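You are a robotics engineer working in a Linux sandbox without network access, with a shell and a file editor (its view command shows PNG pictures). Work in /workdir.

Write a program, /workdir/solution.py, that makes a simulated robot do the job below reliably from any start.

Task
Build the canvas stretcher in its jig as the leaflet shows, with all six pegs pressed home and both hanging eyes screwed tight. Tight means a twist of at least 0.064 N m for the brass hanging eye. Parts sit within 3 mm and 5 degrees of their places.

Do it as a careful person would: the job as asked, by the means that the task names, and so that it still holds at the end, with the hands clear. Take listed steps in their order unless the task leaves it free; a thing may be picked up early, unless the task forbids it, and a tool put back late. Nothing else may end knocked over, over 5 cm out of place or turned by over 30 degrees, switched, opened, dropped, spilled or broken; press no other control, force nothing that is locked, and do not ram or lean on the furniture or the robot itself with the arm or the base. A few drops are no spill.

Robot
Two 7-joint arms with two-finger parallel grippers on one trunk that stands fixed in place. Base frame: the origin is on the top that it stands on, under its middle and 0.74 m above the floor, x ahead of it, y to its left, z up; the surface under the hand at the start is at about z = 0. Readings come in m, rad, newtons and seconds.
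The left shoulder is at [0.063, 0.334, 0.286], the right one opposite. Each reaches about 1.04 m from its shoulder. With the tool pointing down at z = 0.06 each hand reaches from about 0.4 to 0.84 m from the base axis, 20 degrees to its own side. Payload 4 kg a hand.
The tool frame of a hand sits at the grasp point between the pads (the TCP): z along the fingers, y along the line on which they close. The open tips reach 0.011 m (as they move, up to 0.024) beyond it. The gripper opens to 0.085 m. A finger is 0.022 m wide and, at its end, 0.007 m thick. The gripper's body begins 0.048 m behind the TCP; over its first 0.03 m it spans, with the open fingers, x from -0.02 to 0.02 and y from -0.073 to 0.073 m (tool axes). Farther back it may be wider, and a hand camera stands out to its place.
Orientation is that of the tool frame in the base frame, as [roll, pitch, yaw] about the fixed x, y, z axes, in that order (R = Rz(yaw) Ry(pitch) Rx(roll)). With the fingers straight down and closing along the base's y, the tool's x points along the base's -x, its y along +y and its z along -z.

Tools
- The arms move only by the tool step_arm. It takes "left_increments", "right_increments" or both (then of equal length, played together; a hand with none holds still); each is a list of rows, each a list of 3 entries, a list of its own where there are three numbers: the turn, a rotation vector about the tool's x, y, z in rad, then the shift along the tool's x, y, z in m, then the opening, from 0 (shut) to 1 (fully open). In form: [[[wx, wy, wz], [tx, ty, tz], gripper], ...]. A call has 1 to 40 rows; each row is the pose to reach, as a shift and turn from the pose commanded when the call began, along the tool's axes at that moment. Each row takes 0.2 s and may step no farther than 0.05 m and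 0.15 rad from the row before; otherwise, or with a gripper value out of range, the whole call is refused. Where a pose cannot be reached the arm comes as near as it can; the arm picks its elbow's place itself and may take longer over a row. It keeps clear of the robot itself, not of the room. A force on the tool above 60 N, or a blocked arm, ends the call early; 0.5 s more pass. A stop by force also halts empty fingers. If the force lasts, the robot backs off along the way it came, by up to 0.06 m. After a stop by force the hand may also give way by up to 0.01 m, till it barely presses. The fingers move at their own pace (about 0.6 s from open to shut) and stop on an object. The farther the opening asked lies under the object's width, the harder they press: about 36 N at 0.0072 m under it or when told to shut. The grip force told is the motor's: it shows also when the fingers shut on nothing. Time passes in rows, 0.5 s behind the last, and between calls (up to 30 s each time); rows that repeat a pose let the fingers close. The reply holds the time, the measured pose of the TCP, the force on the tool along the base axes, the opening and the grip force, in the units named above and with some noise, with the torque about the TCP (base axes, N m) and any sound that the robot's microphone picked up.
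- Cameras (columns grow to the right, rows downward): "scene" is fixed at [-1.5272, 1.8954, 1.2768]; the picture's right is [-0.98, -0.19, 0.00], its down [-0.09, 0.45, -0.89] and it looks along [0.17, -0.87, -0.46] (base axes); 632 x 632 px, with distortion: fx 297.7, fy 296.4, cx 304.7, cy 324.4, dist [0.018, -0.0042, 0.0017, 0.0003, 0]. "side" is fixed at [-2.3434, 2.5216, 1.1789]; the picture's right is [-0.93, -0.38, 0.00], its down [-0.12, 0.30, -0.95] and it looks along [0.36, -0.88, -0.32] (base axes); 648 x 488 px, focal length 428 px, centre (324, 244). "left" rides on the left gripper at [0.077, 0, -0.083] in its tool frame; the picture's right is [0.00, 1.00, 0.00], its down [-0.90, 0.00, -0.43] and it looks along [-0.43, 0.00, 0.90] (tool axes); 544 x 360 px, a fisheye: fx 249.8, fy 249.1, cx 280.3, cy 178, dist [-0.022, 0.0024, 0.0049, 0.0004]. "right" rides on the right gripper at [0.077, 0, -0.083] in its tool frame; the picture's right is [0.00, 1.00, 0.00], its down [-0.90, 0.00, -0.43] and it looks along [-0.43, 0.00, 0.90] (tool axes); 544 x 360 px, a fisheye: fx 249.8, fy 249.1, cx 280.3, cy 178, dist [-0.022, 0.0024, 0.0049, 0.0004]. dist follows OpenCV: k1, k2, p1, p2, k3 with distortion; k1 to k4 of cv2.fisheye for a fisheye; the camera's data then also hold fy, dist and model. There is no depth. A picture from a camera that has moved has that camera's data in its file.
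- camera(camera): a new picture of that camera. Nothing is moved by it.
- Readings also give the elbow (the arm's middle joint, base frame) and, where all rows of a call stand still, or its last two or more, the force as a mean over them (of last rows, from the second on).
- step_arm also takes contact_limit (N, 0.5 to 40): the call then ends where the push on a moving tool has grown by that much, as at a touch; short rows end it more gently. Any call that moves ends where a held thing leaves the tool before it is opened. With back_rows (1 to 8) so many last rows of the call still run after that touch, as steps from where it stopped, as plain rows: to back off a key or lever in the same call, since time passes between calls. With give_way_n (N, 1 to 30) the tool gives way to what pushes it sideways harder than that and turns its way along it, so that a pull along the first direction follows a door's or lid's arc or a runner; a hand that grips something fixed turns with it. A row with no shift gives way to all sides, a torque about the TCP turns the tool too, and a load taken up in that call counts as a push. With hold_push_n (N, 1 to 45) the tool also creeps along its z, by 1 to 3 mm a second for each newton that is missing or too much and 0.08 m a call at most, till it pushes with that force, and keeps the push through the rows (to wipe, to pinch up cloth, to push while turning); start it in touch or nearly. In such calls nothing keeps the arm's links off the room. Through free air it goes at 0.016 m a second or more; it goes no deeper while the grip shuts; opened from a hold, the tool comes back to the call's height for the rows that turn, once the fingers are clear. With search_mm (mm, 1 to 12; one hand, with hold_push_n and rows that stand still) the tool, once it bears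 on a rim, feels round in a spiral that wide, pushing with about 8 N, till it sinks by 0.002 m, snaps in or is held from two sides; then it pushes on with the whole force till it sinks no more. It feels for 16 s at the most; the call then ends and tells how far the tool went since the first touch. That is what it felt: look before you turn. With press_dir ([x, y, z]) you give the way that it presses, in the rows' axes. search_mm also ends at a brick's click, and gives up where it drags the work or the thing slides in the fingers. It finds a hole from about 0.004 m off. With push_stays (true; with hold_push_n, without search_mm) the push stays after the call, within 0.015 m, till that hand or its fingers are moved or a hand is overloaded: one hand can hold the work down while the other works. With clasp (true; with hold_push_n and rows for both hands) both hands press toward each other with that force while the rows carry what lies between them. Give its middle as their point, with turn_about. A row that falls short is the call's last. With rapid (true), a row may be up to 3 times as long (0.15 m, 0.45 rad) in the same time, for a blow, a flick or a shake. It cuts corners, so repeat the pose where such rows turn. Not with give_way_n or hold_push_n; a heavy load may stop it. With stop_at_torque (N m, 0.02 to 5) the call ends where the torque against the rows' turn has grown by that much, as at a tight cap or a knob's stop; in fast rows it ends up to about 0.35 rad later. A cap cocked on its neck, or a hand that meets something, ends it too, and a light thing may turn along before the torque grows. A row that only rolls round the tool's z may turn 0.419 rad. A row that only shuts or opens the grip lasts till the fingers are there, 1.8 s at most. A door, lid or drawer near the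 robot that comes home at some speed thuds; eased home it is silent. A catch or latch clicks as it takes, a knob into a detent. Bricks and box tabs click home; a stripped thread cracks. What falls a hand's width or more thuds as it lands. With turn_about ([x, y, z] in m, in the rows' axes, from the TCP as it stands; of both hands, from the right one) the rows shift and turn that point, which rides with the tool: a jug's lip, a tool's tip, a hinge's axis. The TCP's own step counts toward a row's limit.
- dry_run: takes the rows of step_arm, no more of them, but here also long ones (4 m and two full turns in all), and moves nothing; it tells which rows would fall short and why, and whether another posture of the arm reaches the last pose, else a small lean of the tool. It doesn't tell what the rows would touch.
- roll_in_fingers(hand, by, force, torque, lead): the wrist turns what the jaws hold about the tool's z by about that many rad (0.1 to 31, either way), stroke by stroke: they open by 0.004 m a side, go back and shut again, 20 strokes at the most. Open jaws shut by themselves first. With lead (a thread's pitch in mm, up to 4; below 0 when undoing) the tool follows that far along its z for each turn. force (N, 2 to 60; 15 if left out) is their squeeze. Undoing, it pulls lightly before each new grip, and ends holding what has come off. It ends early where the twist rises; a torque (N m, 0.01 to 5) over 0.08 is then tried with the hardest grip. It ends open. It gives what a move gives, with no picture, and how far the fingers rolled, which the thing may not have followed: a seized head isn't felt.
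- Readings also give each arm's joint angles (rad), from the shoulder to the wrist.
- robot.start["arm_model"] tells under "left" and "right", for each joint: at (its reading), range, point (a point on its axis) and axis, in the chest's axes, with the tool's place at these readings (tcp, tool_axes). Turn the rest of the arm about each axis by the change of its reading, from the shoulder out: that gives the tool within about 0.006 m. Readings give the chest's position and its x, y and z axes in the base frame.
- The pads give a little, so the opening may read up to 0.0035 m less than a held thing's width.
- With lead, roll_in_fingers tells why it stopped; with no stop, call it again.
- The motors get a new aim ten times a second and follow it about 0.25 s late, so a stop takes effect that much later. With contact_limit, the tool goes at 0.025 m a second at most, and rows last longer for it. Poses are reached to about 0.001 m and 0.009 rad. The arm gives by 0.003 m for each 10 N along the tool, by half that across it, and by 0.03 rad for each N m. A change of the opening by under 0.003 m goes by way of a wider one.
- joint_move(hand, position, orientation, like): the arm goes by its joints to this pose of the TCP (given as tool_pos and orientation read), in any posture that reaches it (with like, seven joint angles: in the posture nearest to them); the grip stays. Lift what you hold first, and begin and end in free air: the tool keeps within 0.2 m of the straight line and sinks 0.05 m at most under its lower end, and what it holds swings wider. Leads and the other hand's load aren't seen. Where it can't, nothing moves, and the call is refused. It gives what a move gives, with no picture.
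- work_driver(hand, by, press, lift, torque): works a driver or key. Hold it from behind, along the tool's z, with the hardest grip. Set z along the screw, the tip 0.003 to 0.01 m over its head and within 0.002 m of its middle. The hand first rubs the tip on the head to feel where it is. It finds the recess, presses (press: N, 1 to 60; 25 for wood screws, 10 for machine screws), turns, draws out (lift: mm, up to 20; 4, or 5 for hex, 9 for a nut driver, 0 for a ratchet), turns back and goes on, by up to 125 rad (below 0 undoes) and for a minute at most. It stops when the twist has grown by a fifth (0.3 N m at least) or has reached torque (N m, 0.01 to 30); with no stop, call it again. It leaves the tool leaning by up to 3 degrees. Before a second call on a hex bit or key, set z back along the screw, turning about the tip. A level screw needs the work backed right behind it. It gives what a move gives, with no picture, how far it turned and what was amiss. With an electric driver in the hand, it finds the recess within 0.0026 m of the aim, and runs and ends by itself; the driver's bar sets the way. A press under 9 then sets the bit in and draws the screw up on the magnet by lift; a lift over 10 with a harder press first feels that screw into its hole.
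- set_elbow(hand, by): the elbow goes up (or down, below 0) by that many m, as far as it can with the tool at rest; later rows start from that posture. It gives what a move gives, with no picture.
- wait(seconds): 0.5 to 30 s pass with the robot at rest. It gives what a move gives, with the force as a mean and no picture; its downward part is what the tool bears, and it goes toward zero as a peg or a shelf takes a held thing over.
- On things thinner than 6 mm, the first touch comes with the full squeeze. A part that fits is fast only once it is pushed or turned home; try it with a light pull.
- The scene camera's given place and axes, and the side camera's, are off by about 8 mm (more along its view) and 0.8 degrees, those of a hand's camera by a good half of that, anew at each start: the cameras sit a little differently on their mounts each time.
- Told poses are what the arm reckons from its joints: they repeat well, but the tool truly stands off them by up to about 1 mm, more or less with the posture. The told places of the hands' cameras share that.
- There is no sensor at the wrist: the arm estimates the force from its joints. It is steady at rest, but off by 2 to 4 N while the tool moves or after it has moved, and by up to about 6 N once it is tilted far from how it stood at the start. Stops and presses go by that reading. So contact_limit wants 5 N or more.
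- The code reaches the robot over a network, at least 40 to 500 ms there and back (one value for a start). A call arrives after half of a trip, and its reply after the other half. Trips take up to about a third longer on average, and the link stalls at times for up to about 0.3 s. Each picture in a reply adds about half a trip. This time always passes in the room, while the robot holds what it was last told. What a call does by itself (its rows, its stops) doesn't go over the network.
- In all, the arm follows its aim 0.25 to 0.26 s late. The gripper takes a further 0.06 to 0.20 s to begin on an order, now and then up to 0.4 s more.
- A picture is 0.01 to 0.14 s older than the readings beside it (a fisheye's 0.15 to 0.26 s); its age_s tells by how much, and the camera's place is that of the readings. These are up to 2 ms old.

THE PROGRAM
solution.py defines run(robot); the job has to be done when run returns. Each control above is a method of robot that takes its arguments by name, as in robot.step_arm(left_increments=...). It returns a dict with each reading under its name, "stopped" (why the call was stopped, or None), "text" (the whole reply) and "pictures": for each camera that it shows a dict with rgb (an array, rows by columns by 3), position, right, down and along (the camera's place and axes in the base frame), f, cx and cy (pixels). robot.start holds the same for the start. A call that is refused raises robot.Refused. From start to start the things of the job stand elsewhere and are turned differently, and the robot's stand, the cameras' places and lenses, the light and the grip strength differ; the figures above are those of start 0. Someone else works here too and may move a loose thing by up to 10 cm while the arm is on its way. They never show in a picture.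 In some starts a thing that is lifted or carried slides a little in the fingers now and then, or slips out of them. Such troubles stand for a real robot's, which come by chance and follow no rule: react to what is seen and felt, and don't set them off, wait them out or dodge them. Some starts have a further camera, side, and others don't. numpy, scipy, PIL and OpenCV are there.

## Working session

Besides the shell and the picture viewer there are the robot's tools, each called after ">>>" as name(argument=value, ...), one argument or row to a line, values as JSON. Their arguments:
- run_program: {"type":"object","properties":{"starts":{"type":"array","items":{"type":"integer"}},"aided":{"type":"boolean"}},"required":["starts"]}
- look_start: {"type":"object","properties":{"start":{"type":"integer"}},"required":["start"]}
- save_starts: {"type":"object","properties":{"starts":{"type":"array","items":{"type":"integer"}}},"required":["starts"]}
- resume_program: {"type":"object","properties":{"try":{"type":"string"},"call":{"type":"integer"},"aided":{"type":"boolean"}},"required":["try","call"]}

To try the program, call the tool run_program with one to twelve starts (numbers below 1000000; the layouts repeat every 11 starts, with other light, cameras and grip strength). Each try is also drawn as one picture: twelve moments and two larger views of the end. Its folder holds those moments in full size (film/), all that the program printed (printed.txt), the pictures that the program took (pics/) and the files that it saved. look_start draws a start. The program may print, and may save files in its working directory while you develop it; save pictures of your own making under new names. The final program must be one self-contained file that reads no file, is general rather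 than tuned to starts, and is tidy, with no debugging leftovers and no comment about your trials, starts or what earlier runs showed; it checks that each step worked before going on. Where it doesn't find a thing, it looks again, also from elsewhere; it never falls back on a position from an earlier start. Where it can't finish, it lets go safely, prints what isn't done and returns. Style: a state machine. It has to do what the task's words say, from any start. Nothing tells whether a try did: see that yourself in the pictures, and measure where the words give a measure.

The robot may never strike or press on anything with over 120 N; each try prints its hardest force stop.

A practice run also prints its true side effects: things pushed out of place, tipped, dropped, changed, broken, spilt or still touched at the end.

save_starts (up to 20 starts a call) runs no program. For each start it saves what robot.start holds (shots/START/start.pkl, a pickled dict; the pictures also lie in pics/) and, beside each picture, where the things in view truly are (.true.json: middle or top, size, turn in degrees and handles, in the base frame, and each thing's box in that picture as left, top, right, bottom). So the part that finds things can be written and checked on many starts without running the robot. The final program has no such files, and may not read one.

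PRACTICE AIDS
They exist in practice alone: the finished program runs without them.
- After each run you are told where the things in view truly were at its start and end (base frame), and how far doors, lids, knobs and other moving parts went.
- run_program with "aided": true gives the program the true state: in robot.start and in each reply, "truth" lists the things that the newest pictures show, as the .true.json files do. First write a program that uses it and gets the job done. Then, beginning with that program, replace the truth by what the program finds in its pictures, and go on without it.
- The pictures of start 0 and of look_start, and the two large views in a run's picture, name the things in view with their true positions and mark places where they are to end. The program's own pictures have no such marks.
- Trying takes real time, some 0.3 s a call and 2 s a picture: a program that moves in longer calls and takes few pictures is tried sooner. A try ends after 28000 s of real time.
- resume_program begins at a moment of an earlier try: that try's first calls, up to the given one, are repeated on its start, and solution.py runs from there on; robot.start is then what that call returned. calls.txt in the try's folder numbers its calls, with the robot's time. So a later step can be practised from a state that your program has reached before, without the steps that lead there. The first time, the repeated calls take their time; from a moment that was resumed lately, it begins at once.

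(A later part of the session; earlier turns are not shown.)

```bash
cd /workdir && n=$(grep -a -n "== insert" runs/029_start78/out.txt | tail -1 | cut -d: -f1); tail -n +$n runs/029_start78/out.txt | grep -a -v "strokes:\|stops so far" | cut -c1-190
```

```text
== insert t 1262.7 call 685 right seat 12
  #686 joint_move r  t 1265.6 [0.3495, -0.1913, 0.1064] F [1.6, 0.3, -3.3] M [-0.02, 0.5, -0.17] gap 0.0212 25.7
    regard
  #688 camera r pic 114
    fit eye q0.94 [ 352.7 -195.1   76.2] yaw159.9 tilt1.1 moved [ 0.1  0.2 -0.2]
    fit eye q0.92 [ 352.2 -195.5   77.5] yaw160.6 tilt2.0 moved [-1.3 -2.8  0.6]
    fit eye q0.93 [ 352.3 -195.4   77. ] yaw159.1 tilt0.8 moved [0.8 2.3 0.2]
    fit eye q0.94 [ 352.8 -195.    76. ] yaw159.9 tilt1.2 moved [ 0.1  0.1 -0.2]
    follow
    fit jig q0.95 [352.5 -59.2  11. ] yaw0.1 tilt0.0 moved [0.2 0.5 2.5]
    hole_in
    fit short bar q1.00 [ 352.3 -196.3   26.3] yaw-0.0 tilt0.0 moved [-0.5 -0.6  0.3]
  #689 step_arm r  t 1267.8 [0.3372, -0.1917, 0.0928] F [2.2, 0.1, -2.0] M [-0.04, 0.15, -0.23] gap 0.0212 26.2
  #690 step_arm r {'contact_limit': 6} t 1269.8 [0.3368, -0.192, 0.0843] F [0.4, 0.1, 2.5] M [-0.12, 0.15, -0.1] gap 0.0212 26.3
     >> stopped in row 7 (right hand): the force on the tool changed by as much as was asked; the commanded pose now lies on the row's line, as far along as the tool got
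    touch_down ends -0.2 above, off [0.1 0.1]
  #691 step_arm r  t 1270.7 [0.337, -0.1915, 0.088] F [0.1, -0.1, -0.7] M [-0.03, 0.17, -0.24] gap 0.0212 26.0
  #692 step_arm r  t 1271.7 [0.3491, -0.1922, 0.0866] F [-1.0, -0.3, -0.4] M [0.04, -0.09, -0.02] gap 0.0212 26.5
  #693 step_arm r  t 1272.7 [0.3489, -0.192, 0.0879] F [0.2, -0.3, -1.4] M [0.06, -0.04, -0.11] gap 0.0212 25.9
  #694 step_arm r  t 1273.7 [0.3489, -0.192, 0.0869] F [0.5, 0.2, -1.0] M [0.09, 0.01, -0.03] gap 0.0212 25.8
  #695 step_arm r {'contact_limit': 6} t 1276.1 [0.3488, -0.1919, 0.0764] F [0.5, 1.4, 1.1] M [-0.03, 0.11, -0.26] gap 0.0212 25.6
     >> stopped in row 7 (right hand): the force on the tool changed by as much as was asked; the commanded pose now lies on the row's line, as far along as the tool got
    touch_down ends -7.9 above, off [-0.   0.1]
  #696 step_arm r  t 1277.6 [0.3488, -0.1919, 0.0764] F [0.1, 0.5, -0.9] M [-0.03, 0.12, -0.11] gap 0.0331 0.0
  #697 step_arm r  t 1278.8 [0.3485, -0.1921, 0.1259] F [1.0, -0.1, -1.9] M [-0.11, 0.39, -0.15] gap 0.0331 0.1
== screw t 1278.8 call 697 right seat 12
  #698 step_arm r  t 1279.6 [0.3487, -0.192, 0.1264] F [0.7, -0.2, -1.9] M [-0.21, 0.41, -0.18] gap 0.0331 0.1
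  #699 joint_move r  t 1282.8 [0.3525, -0.1954, 0.1121] F [-0.3, -0.8, -0.7] M [0.08, 0.1, -0.2] gap 0.0331 0.1
  #701 camera r pic 115
  #702 step_arm r  t 1289.4 [0.3534, -0.1958, 0.1118] F [1.3, 1.0, -0.6] M [-0.26, 0.37, -0.23] gap 0.0331 0.0
  #704 camera r pic 116
    part_in
    fit eye q0.84 [ 352.9 -196.1   45.9] yaw-16.4 tilt0.1 moved [ 0.1 -0.4  2.9]
    fit eye q0.37 [ 352.7 -195.7   44.8] yaw17.0 tilt0.2 moved [-0.1 -0.   1.8]
    fit eye q0.25 [ 352.9 -195.8   44.1] yaw59.2 tilt0.3 moved [ 0.1 -0.1  1.1]
    fit eye q0.26 [ 352.8 -195.8   44.2] yaw94.6 tilt0.4 moved [-0.  -0.1  1.2]
    fit eye q0.77 [ 352.9 -196.    45.4] yaw151.8 tilt0.1 moved [ 0.1 -0.3  2.4]
    fit eye q0.84 [ 352.8 -196.    45.9] yaw154.4 tilt0.1 moved [ 0.  -0.3  2.9]
    hole_in
    fit short bar q0.86 [ 352.7 -195.9   26.2] yaw-0.1 tilt0.0 moved [-0.1 -0.2  0.2]
    hole_in
    fit short bar q0.96 [ 353.  -196.3   26.2] yaw-0.3 tilt0.0 moved [ 0.3 -0.5  0.2]
  #705 step_arm r  t 1291.9 [0.3524, -0.1961, 0.1018] F [0.7, 0.8, 1.2] M [-0.18, 0.23, -0.07] gap 0.0331 0.1
  #706 step_arm r {'contact_limit': 6} t 1295.7 [0.3529, -0.1956, 0.0719] F [0.7, -0.4, 1.3] M [0.05, 0.17, -0.14] gap 0.0331 0.0
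    touch_down ends 0.1 above, off [0.  0.5]
  #707 step_arm r  t 1296.7 [0.353, -0.1955, 0.0721] F [0.4, -0.1, 1.0] M [0.0, 0.11, -0.14] gap 0.0331 0.1
  #708 step_arm r  t 1297.7 [0.3531, -0.1966, 0.072] F [0.8, 0.8, 0.4] M [-0.2, 0.25, -0.13] gap 0.0331 0.1
  #709 step_arm r  t 1298.6 [0.3521, -0.1959, 0.072] F [0.8, 1.0, -0.3] M [-0.21, 0.26, -0.14] gap 0.0331 0.1
  #710 roll_in_fingers r {'by': 3.142, 'lead': 1.65, 'torque': 0.08} t 1315.0 [0.3525, -0.1968, 0.0709] F [0.8, 1.3, -1.4] M [-0.22, 0.09, -0.08] gap 0.0127 0.0
     >> fingers rolled: 3.142
  #711 step_arm r  t 1316.0 [0.3525, -0.1968, 0.0708] F [1.0, 1.1, -1.3] M [-0.18, 0.11, -0.11] gap 0.0341 0.1
  #712 step_arm r  t 1321.4 [0.3532, -0.1968, 0.0713] F [0.3, -1.0, -0.9] M [-0.01, 0.07, 0.0] gap 0.0341 0.0
  #713 step_arm r  t 1322.4 [0.3529, -0.1963, 0.071] F [-0.9, -0.6, -1.1] M [-0.02, -0.11, -0.11] gap 0.0341 0.1
  #714 roll_in_fingers r {'by': 3.142, 'lead': 1.65, 'torque': 0.08} t 1331.7 [0.3524, -0.1962, 0.0701] F [-1.1, -0.4, -1.2] M [0.12, -0.1, 0.03] gap 0.0127 0.0
     >> fingers rolled: 3.142
  #715 step_arm r  t 1332.7 [0.3524, -0.1963, 0.0701] F [-0.9, -0.6, -1.4] M [0.13, -0.09, 0.04] gap 0.0341 0.0
  #716 step_arm r  t 1338.1 [0.3529, -0.1957, 0.07] F [-0.1, -1.3, -0.6] M [0.25, -0.16, -0.22] gap 0.0341 0.1
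  #717 step_arm r  t 1339.1 [0.3527, -0.1958, 0.07] F [0.3, -1.1, -0.5] M [0.19, -0.05, -0.21] gap 0.0341 0.1
  #718 roll_in_fingers r {'by': 3.142, 'lead': 1.65, 'torque': 0.08} t 1348.3 [0.3533, -0.1966, 0.0692] F [0.1, 0.7, 1.0] M [-0.16, 0.02, -0.16] gap 0.0127 0.2
     >> fingers rolled: 3.142
  #719 step_arm r  t 1349.3 [0.3533, -0.1966, 0.0692] F [0.0, 0.8, 1.0] M [-0.16, 0.0, -0.14] gap 0.0341 0.0
  #720 step_arm r  t 1354.7 [0.353, -0.1969, 0.0696] F [0.4, -1.9, -1.1] M [0.21, 0.16, -0.07] gap 0.0341 0.1
  #721 step_arm r  t 1355.7 [0.3527, -0.1969, 0.0695] F [0.7, -2.0, -1.1] M [0.21, 0.16, -0.08] gap 0.0341 0.1
  #722 step_arm r  t 1356.7 [0.3527, -0.1958, 0.0696] F [0.1, -2.2, -1.8] M [0.17, 0.01, -0.04] gap 0.0341 0.1
  #723 roll_in_fingers r {'by': 3.142, 'lead': 1.65, 'torque': 0.08} t 1366.0 [0.3524, -0.1962, 0.0685] F [0.9, -0.8, -0.3] M [0.07, 0.2, -0.15] gap 0.0127 0.0
     >> fingers rolled: 3.142
  #724 step_arm r  t 1367.2 [0.3524, -0.1963, 0.0685] F [0.8, -1.0, -0.3] M [0.11, 0.18, -0.12] gap 0.0341 0.2
  #725 step_arm r  t 1372.7 [0.3526, -0.196, 0.0683] F [-1.0, 0.1, -0.5] M [-0.03, -0.28, -0.08] gap 0.0341 0.0
  #726 step_arm r  t 1373.7 [0.3526, -0.1958, 0.0683] F [-0.9, 0.0, -0.2] M [-0.02, -0.13, 0.04] gap 0.0341 0.0
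  #727 roll_in_fingers r {'by': 3.142, 'lead': 1.65, 'torque': 0.08} t 1383.0 [0.3518, -0.197, 0.0678] F [-1.6, -0.6, -0.9] M [-0.04, -0.24, -0.14] gap 0.0127 0.0
     >> fingers rolled: 3.142
  #728 step_arm r  t 1384.0 [0.3518, -0.197, 0.0678] F [-1.7, -0.7, -0.7] M [-0.03, -0.23, -0.16] gap 0.0341 0.0
  #729 step_arm r  t 1389.4 [0.3518, -0.1977, 0.0677] F [0.8, 0.5, 0.5] M [-0.08, 0.21, 0.14] gap 0.0341 0.3
  #730 step_arm r  t 1390.4 [0.3532, -0.1966, 0.0677] F [0.7, -1.4, -0.4] M [0.13, 0.2, -0.04] gap 0.0341 0.0
  #731 roll_in_fingers r {'by': np.float64(2.163), 'lead': 1.65, 'torque': 0.08} t 1398.6 [0.3527, -0.1967, 0.0672] F [1.7, -1.0, -0.7] M [0.27, 0.27, -0.05] gap 0.0127 0.1
     >> fingers rolled: 2.164
  #732 roll_in_fingers r {'by': 0.5, 'lead': 1.65, 'torque': 0.12, 'force': 30} t 1404.1 [0.3528, -0.1965, 0.067] F [0.9, 0.1, 0.4] M [0.1, 0.19, -0.09] gap 0.0127 0.2
     >> fingers rolled: 0.506
  #733 roll_in_fingers r {'by': 0.5, 'lead': 1.65, 'torque': 0.12, 'force': 30} t 1421.0 [0.3534, -0.1965, 0.0669] F [0.9, -1.3, -0.7] M [0.22, 0.26, 0.06] gap 0.0324 0.1
     >> fingers rolled: 0.489
  #734 roll_in_fingers r {'by': 0.5, 'lead': 1.65, 'torque': 0.12, 'force': 30} t 1426.5 [0.3535, -0.1966, 0.067] F [0.9, -0.5, -0.1] M [-0.22, 0.25, -0.07] gap 0.03 0.1
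     >> fingers rolled: 0.506
  #735 roll_in_fingers r {'by': 0.5, 'lead': 1.65, 'torque': 0.12, 'force': 30} t 1432.0 [0.353, -0.1969, 0.0668] F [-1.1, -1.6, 0.5] M [0.14, -0.12, 0.04] gap 0.0127 0.1
     >> fingers rolled: 0.506
  #736 roll_in_fingers r {'by': 0.5, 'lead': 1.65, 'torque': 0.12, 'force': 30} t 1448.8 [0.3533, -0.197, 0.0669] F [0.3, -0.4, -0.3] M [-0.05, 0.18, -0.16] gap 0.0328 0.0
     >> fingers rolled: 0.506
  #737 roll_in_fingers r {'by': 0.5, 'lead': 1.65, 'torque': 0.12, 'force': 30} t 1454.3 [0.3533, -0.1968, 0.0667] F [-0.6, -0.3, -1.0] M [0.05, -0.06, -0.15] gap 0.0127 0.1
     >> fingers rolled: 0.506
  #738 roll_in_fingers r {'by': 0.5, 'lead': 1.65, 'torque': 0.12, 'force': 30} t 1471.2 [0.3533, -0.1963, 0.0667] F [0.1, 0.0, -0.2] M [-0.18, 0.01, -0.12] gap 0.0328 0.0
     >> fingers rolled: 0.506
  #739 roll_in_fingers r {'by': 0.5, 'lead': 1.65, 'torque': 0.12, 'force': 30} t 1476.7 [0.3533, -0.1962, 0.0665] F [-1.1, -0.5, -0.5] M [-0.05, -0.06, -0.04] gap 0.0127 0.1
     >> fingers rolled: 0.506
  #740 roll_in_fingers r {'by': 0.5, 'lead': 1.65, 'torque': 0.12, 'force': 30} t 1493.6 [0.3536, -0.1963, 0.0669] F [0.6, 0.3, 1.5] M [-0.08, 0.06, -0.19] gap 0.0328 0.0
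     >> fingers rolled: 0.506
  #741 roll_in_fingers r {'by': 0.5, 'lead': 1.65, 'torque': 0.12, 'force': 30} t 1499.1 [0.3538, -0.1965, 0.0667] F [1.0, -0.8, 0.3] M [0.14, 0.11, -0.12] gap 0.0127 0.0
     >> fingers rolled: 0.506
  #742 roll_in_fingers r {'by': 0.5, 'lead': 1.65, 'torque': 0.12, 'force': 30} t 1516.0 [0.3541, -0.1961, 0.0673] F [0.1, -0.2, -0.5] M [-0.06, 0.3, -0.24] gap 0.0328 0.0
     >> fingers rolled: 0.506
  #743 roll_in_fingers r {'by': 0.5, 'lead': 1.65, 'torque': 0.12, 'force': 30} t 1521.5 [0.3538, -0.1963, 0.0671] F [-0.2, 0.3, 0.0] M [-0.03, -0.03, -0.1] gap 0.0127 0.1
     >> fingers rolled: 0.506
  #744 roll_in_fingers r {'by': 0.5, 'lead': 1.65, 'torque': 0.12, 'force': 30} t 1538.3 [0.3539, -0.1964, 0.067] F [-0.3, -0.2, -1.4] M [0.07, 0.0, -0.07] gap 0.0328 0.0
     >> fingers rolled: 0.506
  #745 roll_in_fingers r {'by': 0.5, 'lead': 1.65, 'torque': 0.12, 'force': 30} t 1544.1 [0.3537, -0.1971, 0.0666] F [0.3, 0.4, -0.3] M [-0.02, 0.16, -0.04] gap 0.0127 0.0
     >> fingers rolled: 0.506
  #746 roll_in_fingers r {'by': 0.5, 'lead': 1.65, 'torque': 0.12, 'force': 30} t 1561.0 [0.3532, -0.1973, 0.0672] F [-0.8, -0.9, 0.0] M [0.06, -0.04, -0.04] gap 0.0328 0.1
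     >> fingers rolled: 0.506
  #747 roll_in_fingers r {'by': 0.5, 'lead': 1.65, 'torque': 0.12, 'force': 30} t 1573.2 [0.3529, -0.1967, 0.0667] F [0.8, 0.6, 0.6] M [0.03, 0.14, -0.07] gap 0.0127 0.0
     >> fingers rolled: 0.192
     >> stopped: the twist at the wrist rose to the torque asked for
  #748 step_arm r  t 1574.2 [0.3529, -0.1967, 0.0666] F [0.7, 0.5, 0.6] M [0.03, 0.14, -0.05] gap 0.0341 0.0
  #749 step_arm r  t 1575.4 [0.3522, -0.1964, 0.1165] F [-0.5, -1.9, -1.4] M [0.28, -0.16, -0.16] gap 0.0341 0.0
== inspect t 1575.4 call 749 right seat 12
  #750 step_arm r  t 1576.6 [0.353, -0.1966, 0.1165] F [-0.7, -1.1, -1.2] M [-0.05, -0.13, -0.1] gap 0.0852 0.0
  #751 joint_move r  t 1589.9 [0.3435, -0.0337, 0.1822] F [0.2, 0.6, -2.4] M [-0.13, 0.2, -0.12] gap 0.0852 0.1
  #753 camera r pic 117
  #754 joint_move r  t 1602.7 [0.3437, -0.0844, 0.1817] F [0.2, -0.2, 0.5] M [0.05, 0.3, -0.17] gap 0.0852 0.1
  #756 camera r pic 118
  #757 joint_move r  t 1606.4 [0.3056, -0.0987, 0.2758] F [1.9, 0.3, -0.7] M [-0.16, 0.26, -0.13] gap 0.0852 0.0
  #759 camera r pic 119
    follow
    fit jig q0.95 [353.  -60.4  10.5] yaw0.0 tilt0.0 moved [ 0.5 -1.2  2. ]
    fit peg board q0.96 [ 342.2 -449.    13.1] yaw0.2 tilt0.0 moved [-0.3  1.   0.1]
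    part_in
    fit peg q0.62 [255.1  77.   33.4] yaw0.9 tilt0.1 moved [ 0.7  0.9 -1.8]
    part_in
    fit peg q0.90 [451.5  76.1  33.5] yaw-1.6 tilt0.1 moved [ 0.1 -0.1 -1.8]
    part_in
    fit peg q0.94 [254.7 -60.1  33.3] yaw-2.5 tilt0.2 moved [ 0.2  0.4 -2. ]
    part_in
    fit peg q0.91 [451.9 -60.7  32.8] yaw-1.0 tilt0.1 moved [ 0.4 -0.4 -2.5]
    part_in
    fit peg q0.14 [ 256.6 -195.7   31.1] yaw-0.3 tilt0.3 moved [ 1.9  1.2 -4.1]
    part_in
    fit peg q0.90 [ 451.6 -197.    33.4] yaw-0.2 tilt0.0 moved [-0.1 -0.2 -1.9]
    part_in
    fit eye q0.81 [352.6  76.3  40.4] yaw1.4 tilt0.5 moved [-0.3  0.2 -2.6]
    fit eye q0.82 [352.6  76.3  40.4] yaw1.9 tilt0.5 moved [-0.3  0.2 -2.6]
    fit eye q0.50 [353.2  75.8  40.2] yaw30.0 tilt0.6 moved [ 0.2 -0.3 -2.8]
    fit eye q0.23 [353.1  76.2  39.6] yaw96.6 tilt1.6 moved [ 0.2  0.2 -3.4]
    fit eye q0.54 [353.   76.3  39.9] yaw145.4 tilt0.5 moved [ 0.   0.2 -3.1]
    fit eye q0.81 [352.6  76.2  40.5] yaw-179.3 tilt0.6 moved [-0.3  0.2 -2.5]
    part_in
    fit eye q0.92 [ 353.7 -196.8   41.4] yaw-20.1 tilt0.2 moved [ 0.5  0.1 -1.6]
    fit eye q0.81 [ 353.6 -196.8   40.8] yaw-9.7 tilt0.5 moved [ 0.5  0.1 -2.2]
    fit eye q0.48 [ 353.7 -196.9   40.4] yaw51.9 tilt0.9 moved [ 0.6  0.  -2.6]
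    fit eye q0.40 [ 353.5 -197.2   40.4] yaw101.1 tilt0.7 moved [ 0.4 -0.3 -2.6]
    fit eye q0.91 [ 353.6 -196.6   41.6] yaw156.3 tilt0.3 moved [ 0.5  0.3 -1.4]
    fit eye q0.92 [ 353.7 -196.7   41.4] yaw159.3 tilt0.2 moved [ 0.5  0.2 -1.6]
== press t 1607.5 call 759 right seat 9
  #760 step_arm r  t 1610.0 [0.306, -0.0984, 0.2757] F [0.7, -0.2, -0.5] M [-0.1, 0.12, -0.16] gap 0.0 21.1
  #761 joint_move r  t 1613.2 [0.255, -0.1962, 0.1115] F [1.0, 1.1, 0.3] M [-0.23, 0.24, -0.09] gap 0.0 21.8
  #763 camera r pic 120
    part_in
    fit peg q0.96 [ 254.4 -196.8   34.9] yaw-1.5 tilt0.1 moved [-0.2  0.2 -0.3]
    hole_in
    fit short bar q0.86 [ 352.6 -196.5   26. ] yaw-0.3 tilt0.0 moved [-0.5  0.4  0. ]
  #764 step_arm r  t 1615.5 [0.255, -0.1961, 0.087] F [-0.1, 0.0, 2.0] M [-0.07, 0.12, 0.03] gap 0.0 21.4
  #765 step_arm r {'contact_limit': 6} t 1618.1 [0.2542, -0.1955, 0.0707] F [-0.4, -1.1, 5.2] M [0.06, 0.11, 0.07] gap 0.0 15.8
    touch_down ends -0.6 above, off [0.1 0.5]
  #766 step_arm r {'hold_push_n': 25} t 1620.5 [0.2542, -0.1955, 0.0702] F [-1.7, -2.4, 23.3] M [0.04, 0.3, 0.04] gap 0.0 16.2
  #767 step_arm r  t 1621.7 [0.254, -0.1954, 0.1138] F [0.3, -0.4, -0.9] M [0.08, 0.1, -0.15] gap 0.0 20.9
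== inspect t 1621.7 call 767 right seat 9
  #768 step_arm r  t 1623.0 [0.254, -0.1953, 0.1135] F [-1.4, 0.9, -0.7] M [-0.09, -0.16, -0.18] gap 0.0852 0.0
  #769 joint_move r  t 1634.5 [0.3437, -0.035, 0.1821] F [0.6, -0.9, -0.5] M [0.18, 0.26, -0.05] gap 0.0852 0.0
  #771 camera r pic 121
  #772 joint_move r  t 1647.2 [0.3442, -0.0852, 0.1815] F [-1.3, -0.3, 0.8] M [0.04, -0.16, 0.01] gap 0.0852 0.1
  #774 camera r pic 122
  #775 joint_move r  t 1650.9 [0.3064, -0.0992, 0.2761] F [0.3, -1.6, -1.0] M [0.22, 0.24, -0.16] gap 0.0852 0.1
  #777 camera r pic 123
    follow
    fit jig q0.93 [353.1 -60.4  10.8] yaw-0.0 tilt0.0 moved [0.  0.  2.3]
    fit peg board q0.93 [ 342.1 -448.5   13.7] yaw0.2 tilt0.0 moved [-0.1  0.5  0.7]
    part_in
    fit peg q0.51 [254.7  77.8  29.4] yaw3.0 tilt0.3 moved [ 0.1  1.7 -5.8]
    part_in
    fit peg q0.90 [451.2  75.8  33.9] yaw-2.8 tilt0.1 moved [-0.4 -0.3 -1.3]
    part_in
    fit peg q0.91 [254.8 -60.   33.5] yaw0.7 tilt0.1 moved [ 0.3  0.4 -1.7]
    part_in
    fit peg q0.92 [451.7 -60.6  33.2] yaw0.3 tilt0.1 moved [ 0.2 -0.2 -2.1]
    part_in
    fit peg q0.42 [ 255.  -196.3   33.5] yaw0.9 tilt0.0 moved [ 0.5  0.6 -1.7]
    part_in
    fit peg q0.89 [ 451.3 -196.7   33.7] yaw-0.7 tilt0.1 moved [-0.2  0.2 -1.5]
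    part_in
    fit eye q0.80 [352.7  76.3  40.5] yaw0.4 tilt0.6 moved [-0.4  0.1 -2.5]
    fit eye q0.80 [352.7  76.3  40.5] yaw1.3 tilt0.6 moved [-0.4  0.2 -2.5]
    fit eye q0.53 [353.5  75.8  40.6] yaw29.1 tilt0.4 moved [ 0.4 -0.3 -2.4]
    fit eye q0.27 [353.1  76.2  40.8] yaw98.4 tilt1.5 moved [ 0.   0.1 -2.2]
    fit eye q0.52 [353.1  76.2  40.5] yaw142.9 tilt0.4 moved [ 0.   0.1 -2.5]
    fit eye q0.80 [352.7  76.2  40.5] yaw179.6 tilt0.6 moved [-0.4  0.1 -2.5]
    part_in
    fit eye q0.90 [ 353.7 -196.6   41.5] yaw-19.8 tilt0.2 moved [ 0.6  0.3 -1.5]
    fit eye q0.80 [ 353.7 -196.6   41.1] yaw-8.3 tilt0.6 moved [ 0.6  0.3 -1.9]
    fit eye q0.47 [ 353.8 -196.8   40.5] yaw51.4 tilt0.9 moved [ 0.7  0.1 -2.5]
    fit eye q0.38 [ 353.2 -196.6   40.8] yaw95.3 tilt0.7 moved [ 0.2  0.3 -2.2]
    fit eye q0.90 [ 353.7 -196.5   41.6] yaw155.7 tilt0.5 moved [ 0.6  0.4 -1.4]
    fit eye q0.91 [ 353.7 -196.6   41.5] yaw159.5 tilt0.2 moved [ 0.6  0.3 -1.5]
== finish t 1652.0 call 777 right seat 9
The stretcher is built: bars seated, six pegs pressed home, both eyes tight.
real time 2260 cpu 110
```

```bash
cd /workdir && n=$(grep -a -n "== inspect" runs/029_start81/out.txt | head -1 | cut -d: -f1); tail -n +$n runs/029_start81/out.txt | grep -a -v "strokes:\|stops so far" | cut -c1-170 | head -70
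```

```text
== inspect t 1493.5 call 729 right seat 12
  #730 step_arm r  t 1495.0 [0.3522, -0.1974, 0.1159] F [-1.6, -1.1, -0.8] M [0.24, -0.25, -0.05] gap 0.0853 0.0
  #731 joint_move r  t 1500.0 [0.3429, -0.0359, 0.1821] F [0.1, -1.1, -1.0] M [0.14, 0.05, 0.07] gap 0.0853 0.0
  #733 camera r pic 120
  #734 joint_move r  t 1507.5 [0.3344, -0.0822, 0.1816] F [-0.8, 0.4, -1.3] M [-0.18, -0.13, 0.07] gap 0.0853 0.0
  #736 camera r pic 121
  #737 joint_move r  t 1511.8 [0.2904, -0.061, 0.2758] F [1.0, -1.1, -3.1] M [0.21, 0.11, 0.01] gap 0.0853 0.1
  #739 camera r pic 122
    follow
    fit jig q0.85 [353.  -62.1  10.2] yaw0.0 tilt0.0 moved [ 1.1 -1.1  1.7]
    fit peg board q1.00 [ 341.6 -450.8   15.5] yaw-0.0 tilt0.0 moved [ 0.4 -0.3  2.5]
    part_in
    fit peg q0.85 [254.6  74.7  34.9] yaw1.1 tilt0.0 moved [ 0.2  0.4 -0.4]
    part_in
    fit peg q0.84 [451.4  74.   31.6] yaw3.5 tilt0.1 moved [-0.  -0.5 -3.7]
    part_in
    fit peg q0.89 [254.2 -61.2  34.6] yaw0.8 tilt0.2 moved [-0.4  1.  -0.7]
    part_in
    fit peg q0.87 [451.7 -62.7  34.7] yaw4.3 tilt0.1 moved [ 0.2 -0.7 -0.6]
    part_in
    fit peg q0.89 [ 254.3 -197.6   32.6] yaw0.0 tilt0.2 moved [-0.4  1.1 -2.6]
    part_in
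    fit peg q0.85 [ 449.4 -197.9   38.3] yaw-2.2 tilt0.6 moved [-2.3  0.5  3.1]
    part_in
    fit eye q0.66 [353.3  74.5  40.3] yaw2.1 tilt1.1 moved [ 0.4  0.1 -2.7]
    fit eye q0.66 [353.4  74.6  40.4] yaw4.1 tilt1.1 moved [ 0.5  0.1 -2.6]
    fit eye q0.39 [353.1  73.9  42.6] yaw35.6 tilt0.7 moved [ 0.2 -0.5 -0.4]
    fit eye q0.27 [352.5  74.6  42.7] yaw98.3 tilt1.7 moved [-0.4  0.1 -0.3]
    fit eye q0.40 [352.7  74.2  42.7] yaw137.4 tilt0.8 moved [-0.2 -0.2 -0.3]
    fit eye q0.65 [353.3  74.6  40.5] yaw-179.1 tilt1.1 moved [ 0.4  0.1 -2.5]
    part_in
    fit eye q0.70 [ 351.3 -196.8   42.9] yaw-0.8 tilt1.3 moved [-1.9  1.7 -0.1]
    fit eye q0.69 [ 351.3 -197.    42.7] yaw0.1 tilt1.4 moved [-1.8  1.5 -0.3]
    fit eye q0.42 [ 352.2 -198.4   41.8] yaw52.0 tilt0.2 moved [-1.   0.2 -1.2]
    fit eye q0.40 [ 352.6 -198.7   41. ] yaw90.7 tilt1.2 moved [-0.6 -0.2 -2. ]
    fit eye q0.46 [ 352.3 -197.5   41.6] yaw138.4 tilt0.7 moved [-0.9  1.  -1.4]
    fit eye q0.70 [ 351.3 -196.7   43.3] yaw176.7 tilt1.3 moved [-1.9  1.8  0.3]
== press t 1513.1 call 739 right seat 10
  #740 step_arm r  t 1515.8 [0.2905, -0.0611, 0.2755] F [0.7, -1.1, -2.2] M [0.18, 0.09, 0.08] gap 0.0 32.5
  #741 joint_move r  t 1518.0 [0.4522, -0.1987, 0.1116] F [0.2, 0.2, 0.3] M [-0.08, 0.12, 0.12] gap 0.0 32.8
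  #743 camera r pic 123
    part_in
    fit peg q0.93 [ 450.9 -198.3   33.5] yaw-0.7 tilt0.1 moved [-0.8  0.1 -1.8]
    hole_in
    fit short bar q0.94 [ 353.2 -197.8   26.1] yaw-0.5 tilt0.0 moved [0.  0.7 0.1]
  #744 step_arm r  t 1521.0 [0.451, -0.1983, 0.087] F [0.6, -0.9, 0.8] M [0.12, 0.08, 0.16] gap 0.0 33.0
  #745 step_arm r {'contact_limit': 6} t 1523.7 [0.452, -0.1987, 0.0705] F [1.2, -1.0, 1.8] M [-0.01, 0.12, 0.16] gap 0.0 32.8
    touch_down ends -0.8 above, off [ 0.3 -0. ]
  #746 step_arm r {'hold_push_n': 25} t 1526.2 [0.4522, -0.1985, 0.07] F [-4.4, -3.0, 26.2] M [-0.1, 0.2, 0.18] gap 0.0 33.2
  #747 step_arm r  t 1527.5 [0.4515, -0.1985, 0.108] F [-0.7, -0.4, -1.8] M [0.06, -0.07, -0.16] gap 0.0 33.1
== inspect t 1527.5 call 747 right seat 10
  #748 step_arm r  t 1529.1 [0.4517, -0.1984, 0.1082] F [0.0, -0.5, -1.3] M [0.08, 0.02, -0.11] gap 0.0848 0.1
  #749 joint_move r  t 1533.7 [0.3433, -0.0368, 0.1819] F [0.8, -1.3, -0.6] M [0.25, 0.03, 0.04] gap 0.0848 0.0
  #751 camera r pic 124
  #752 joint_move r  t 1541.1 [0.3357, -0.0828, 0.1813] F [-0.4, 0.4, -0.3] M [-0.06, 0.07, 0.09] gap 0.0848 0.0
  #754 camera r pic 125
  #755 joint_move r  t 1545.6 [0.2918, -0.0619, 0.2755] F [0.2, -1.0, -0.7] M [0.22, 0.0, -0.07] gap 0.0848 0.1
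  #757 camera r pic 126
    follow
    fit jig q0.92 [353.  -62.1  10.3] yaw0.1 tilt0.0 moved [-0.1 -0.   1.8]
    fit peg board q1.00 [ 341.7 -450.9   16. ] yaw0.0 tilt0.0 moved [ 0.2 -0.1  3. ]
    part_in
    fit peg q0.85 [255.1  74.4  35.5] yaw1.7 tilt0.2 moved [0.8 0.1 0.2]
    part_in
    fit peg q0.83 [451.1  74.1  32.4] yaw2.5 tilt0.1 moved [-0.1 -0.5 -2.9]
    part_in
    fit peg q0.90 [254.4 -61.2  34.7] yaw1.5 tilt0.1 moved [-0.   1.  -0.6]
    part_in
    fit peg q0.86 [451.4 -62.6  34.6] yaw2.2 tilt0.1 moved [-0.  -0.7 -0.6]
    part_in
```

```bash
cd /workdir && wc -l dev/s*.py && ls runs | tail -20
```

```text
   143 dev/s1_geometry.py
   395 dev/s2_arm.py
   214 dev/s3_camera.py
   155 dev/s4_shapes.py
   278 dev/s5_finders.py
   222 dev/s6_scene.py
   304 dev/s7_grasps.py
   173 dev/s8_hands.py
   421 dev/s9_job.py
    36 dev/stress.py
  2341 total
028_start69
028_start70
028_start71
028_start72
028_start73
028_start74
028_start75
029_start76
029_start77
029_start78
029_start79
029_start80
029_start81
029_start82
029_start83
029_start84
029_start85
029_start86
029_start87
030_start8
```

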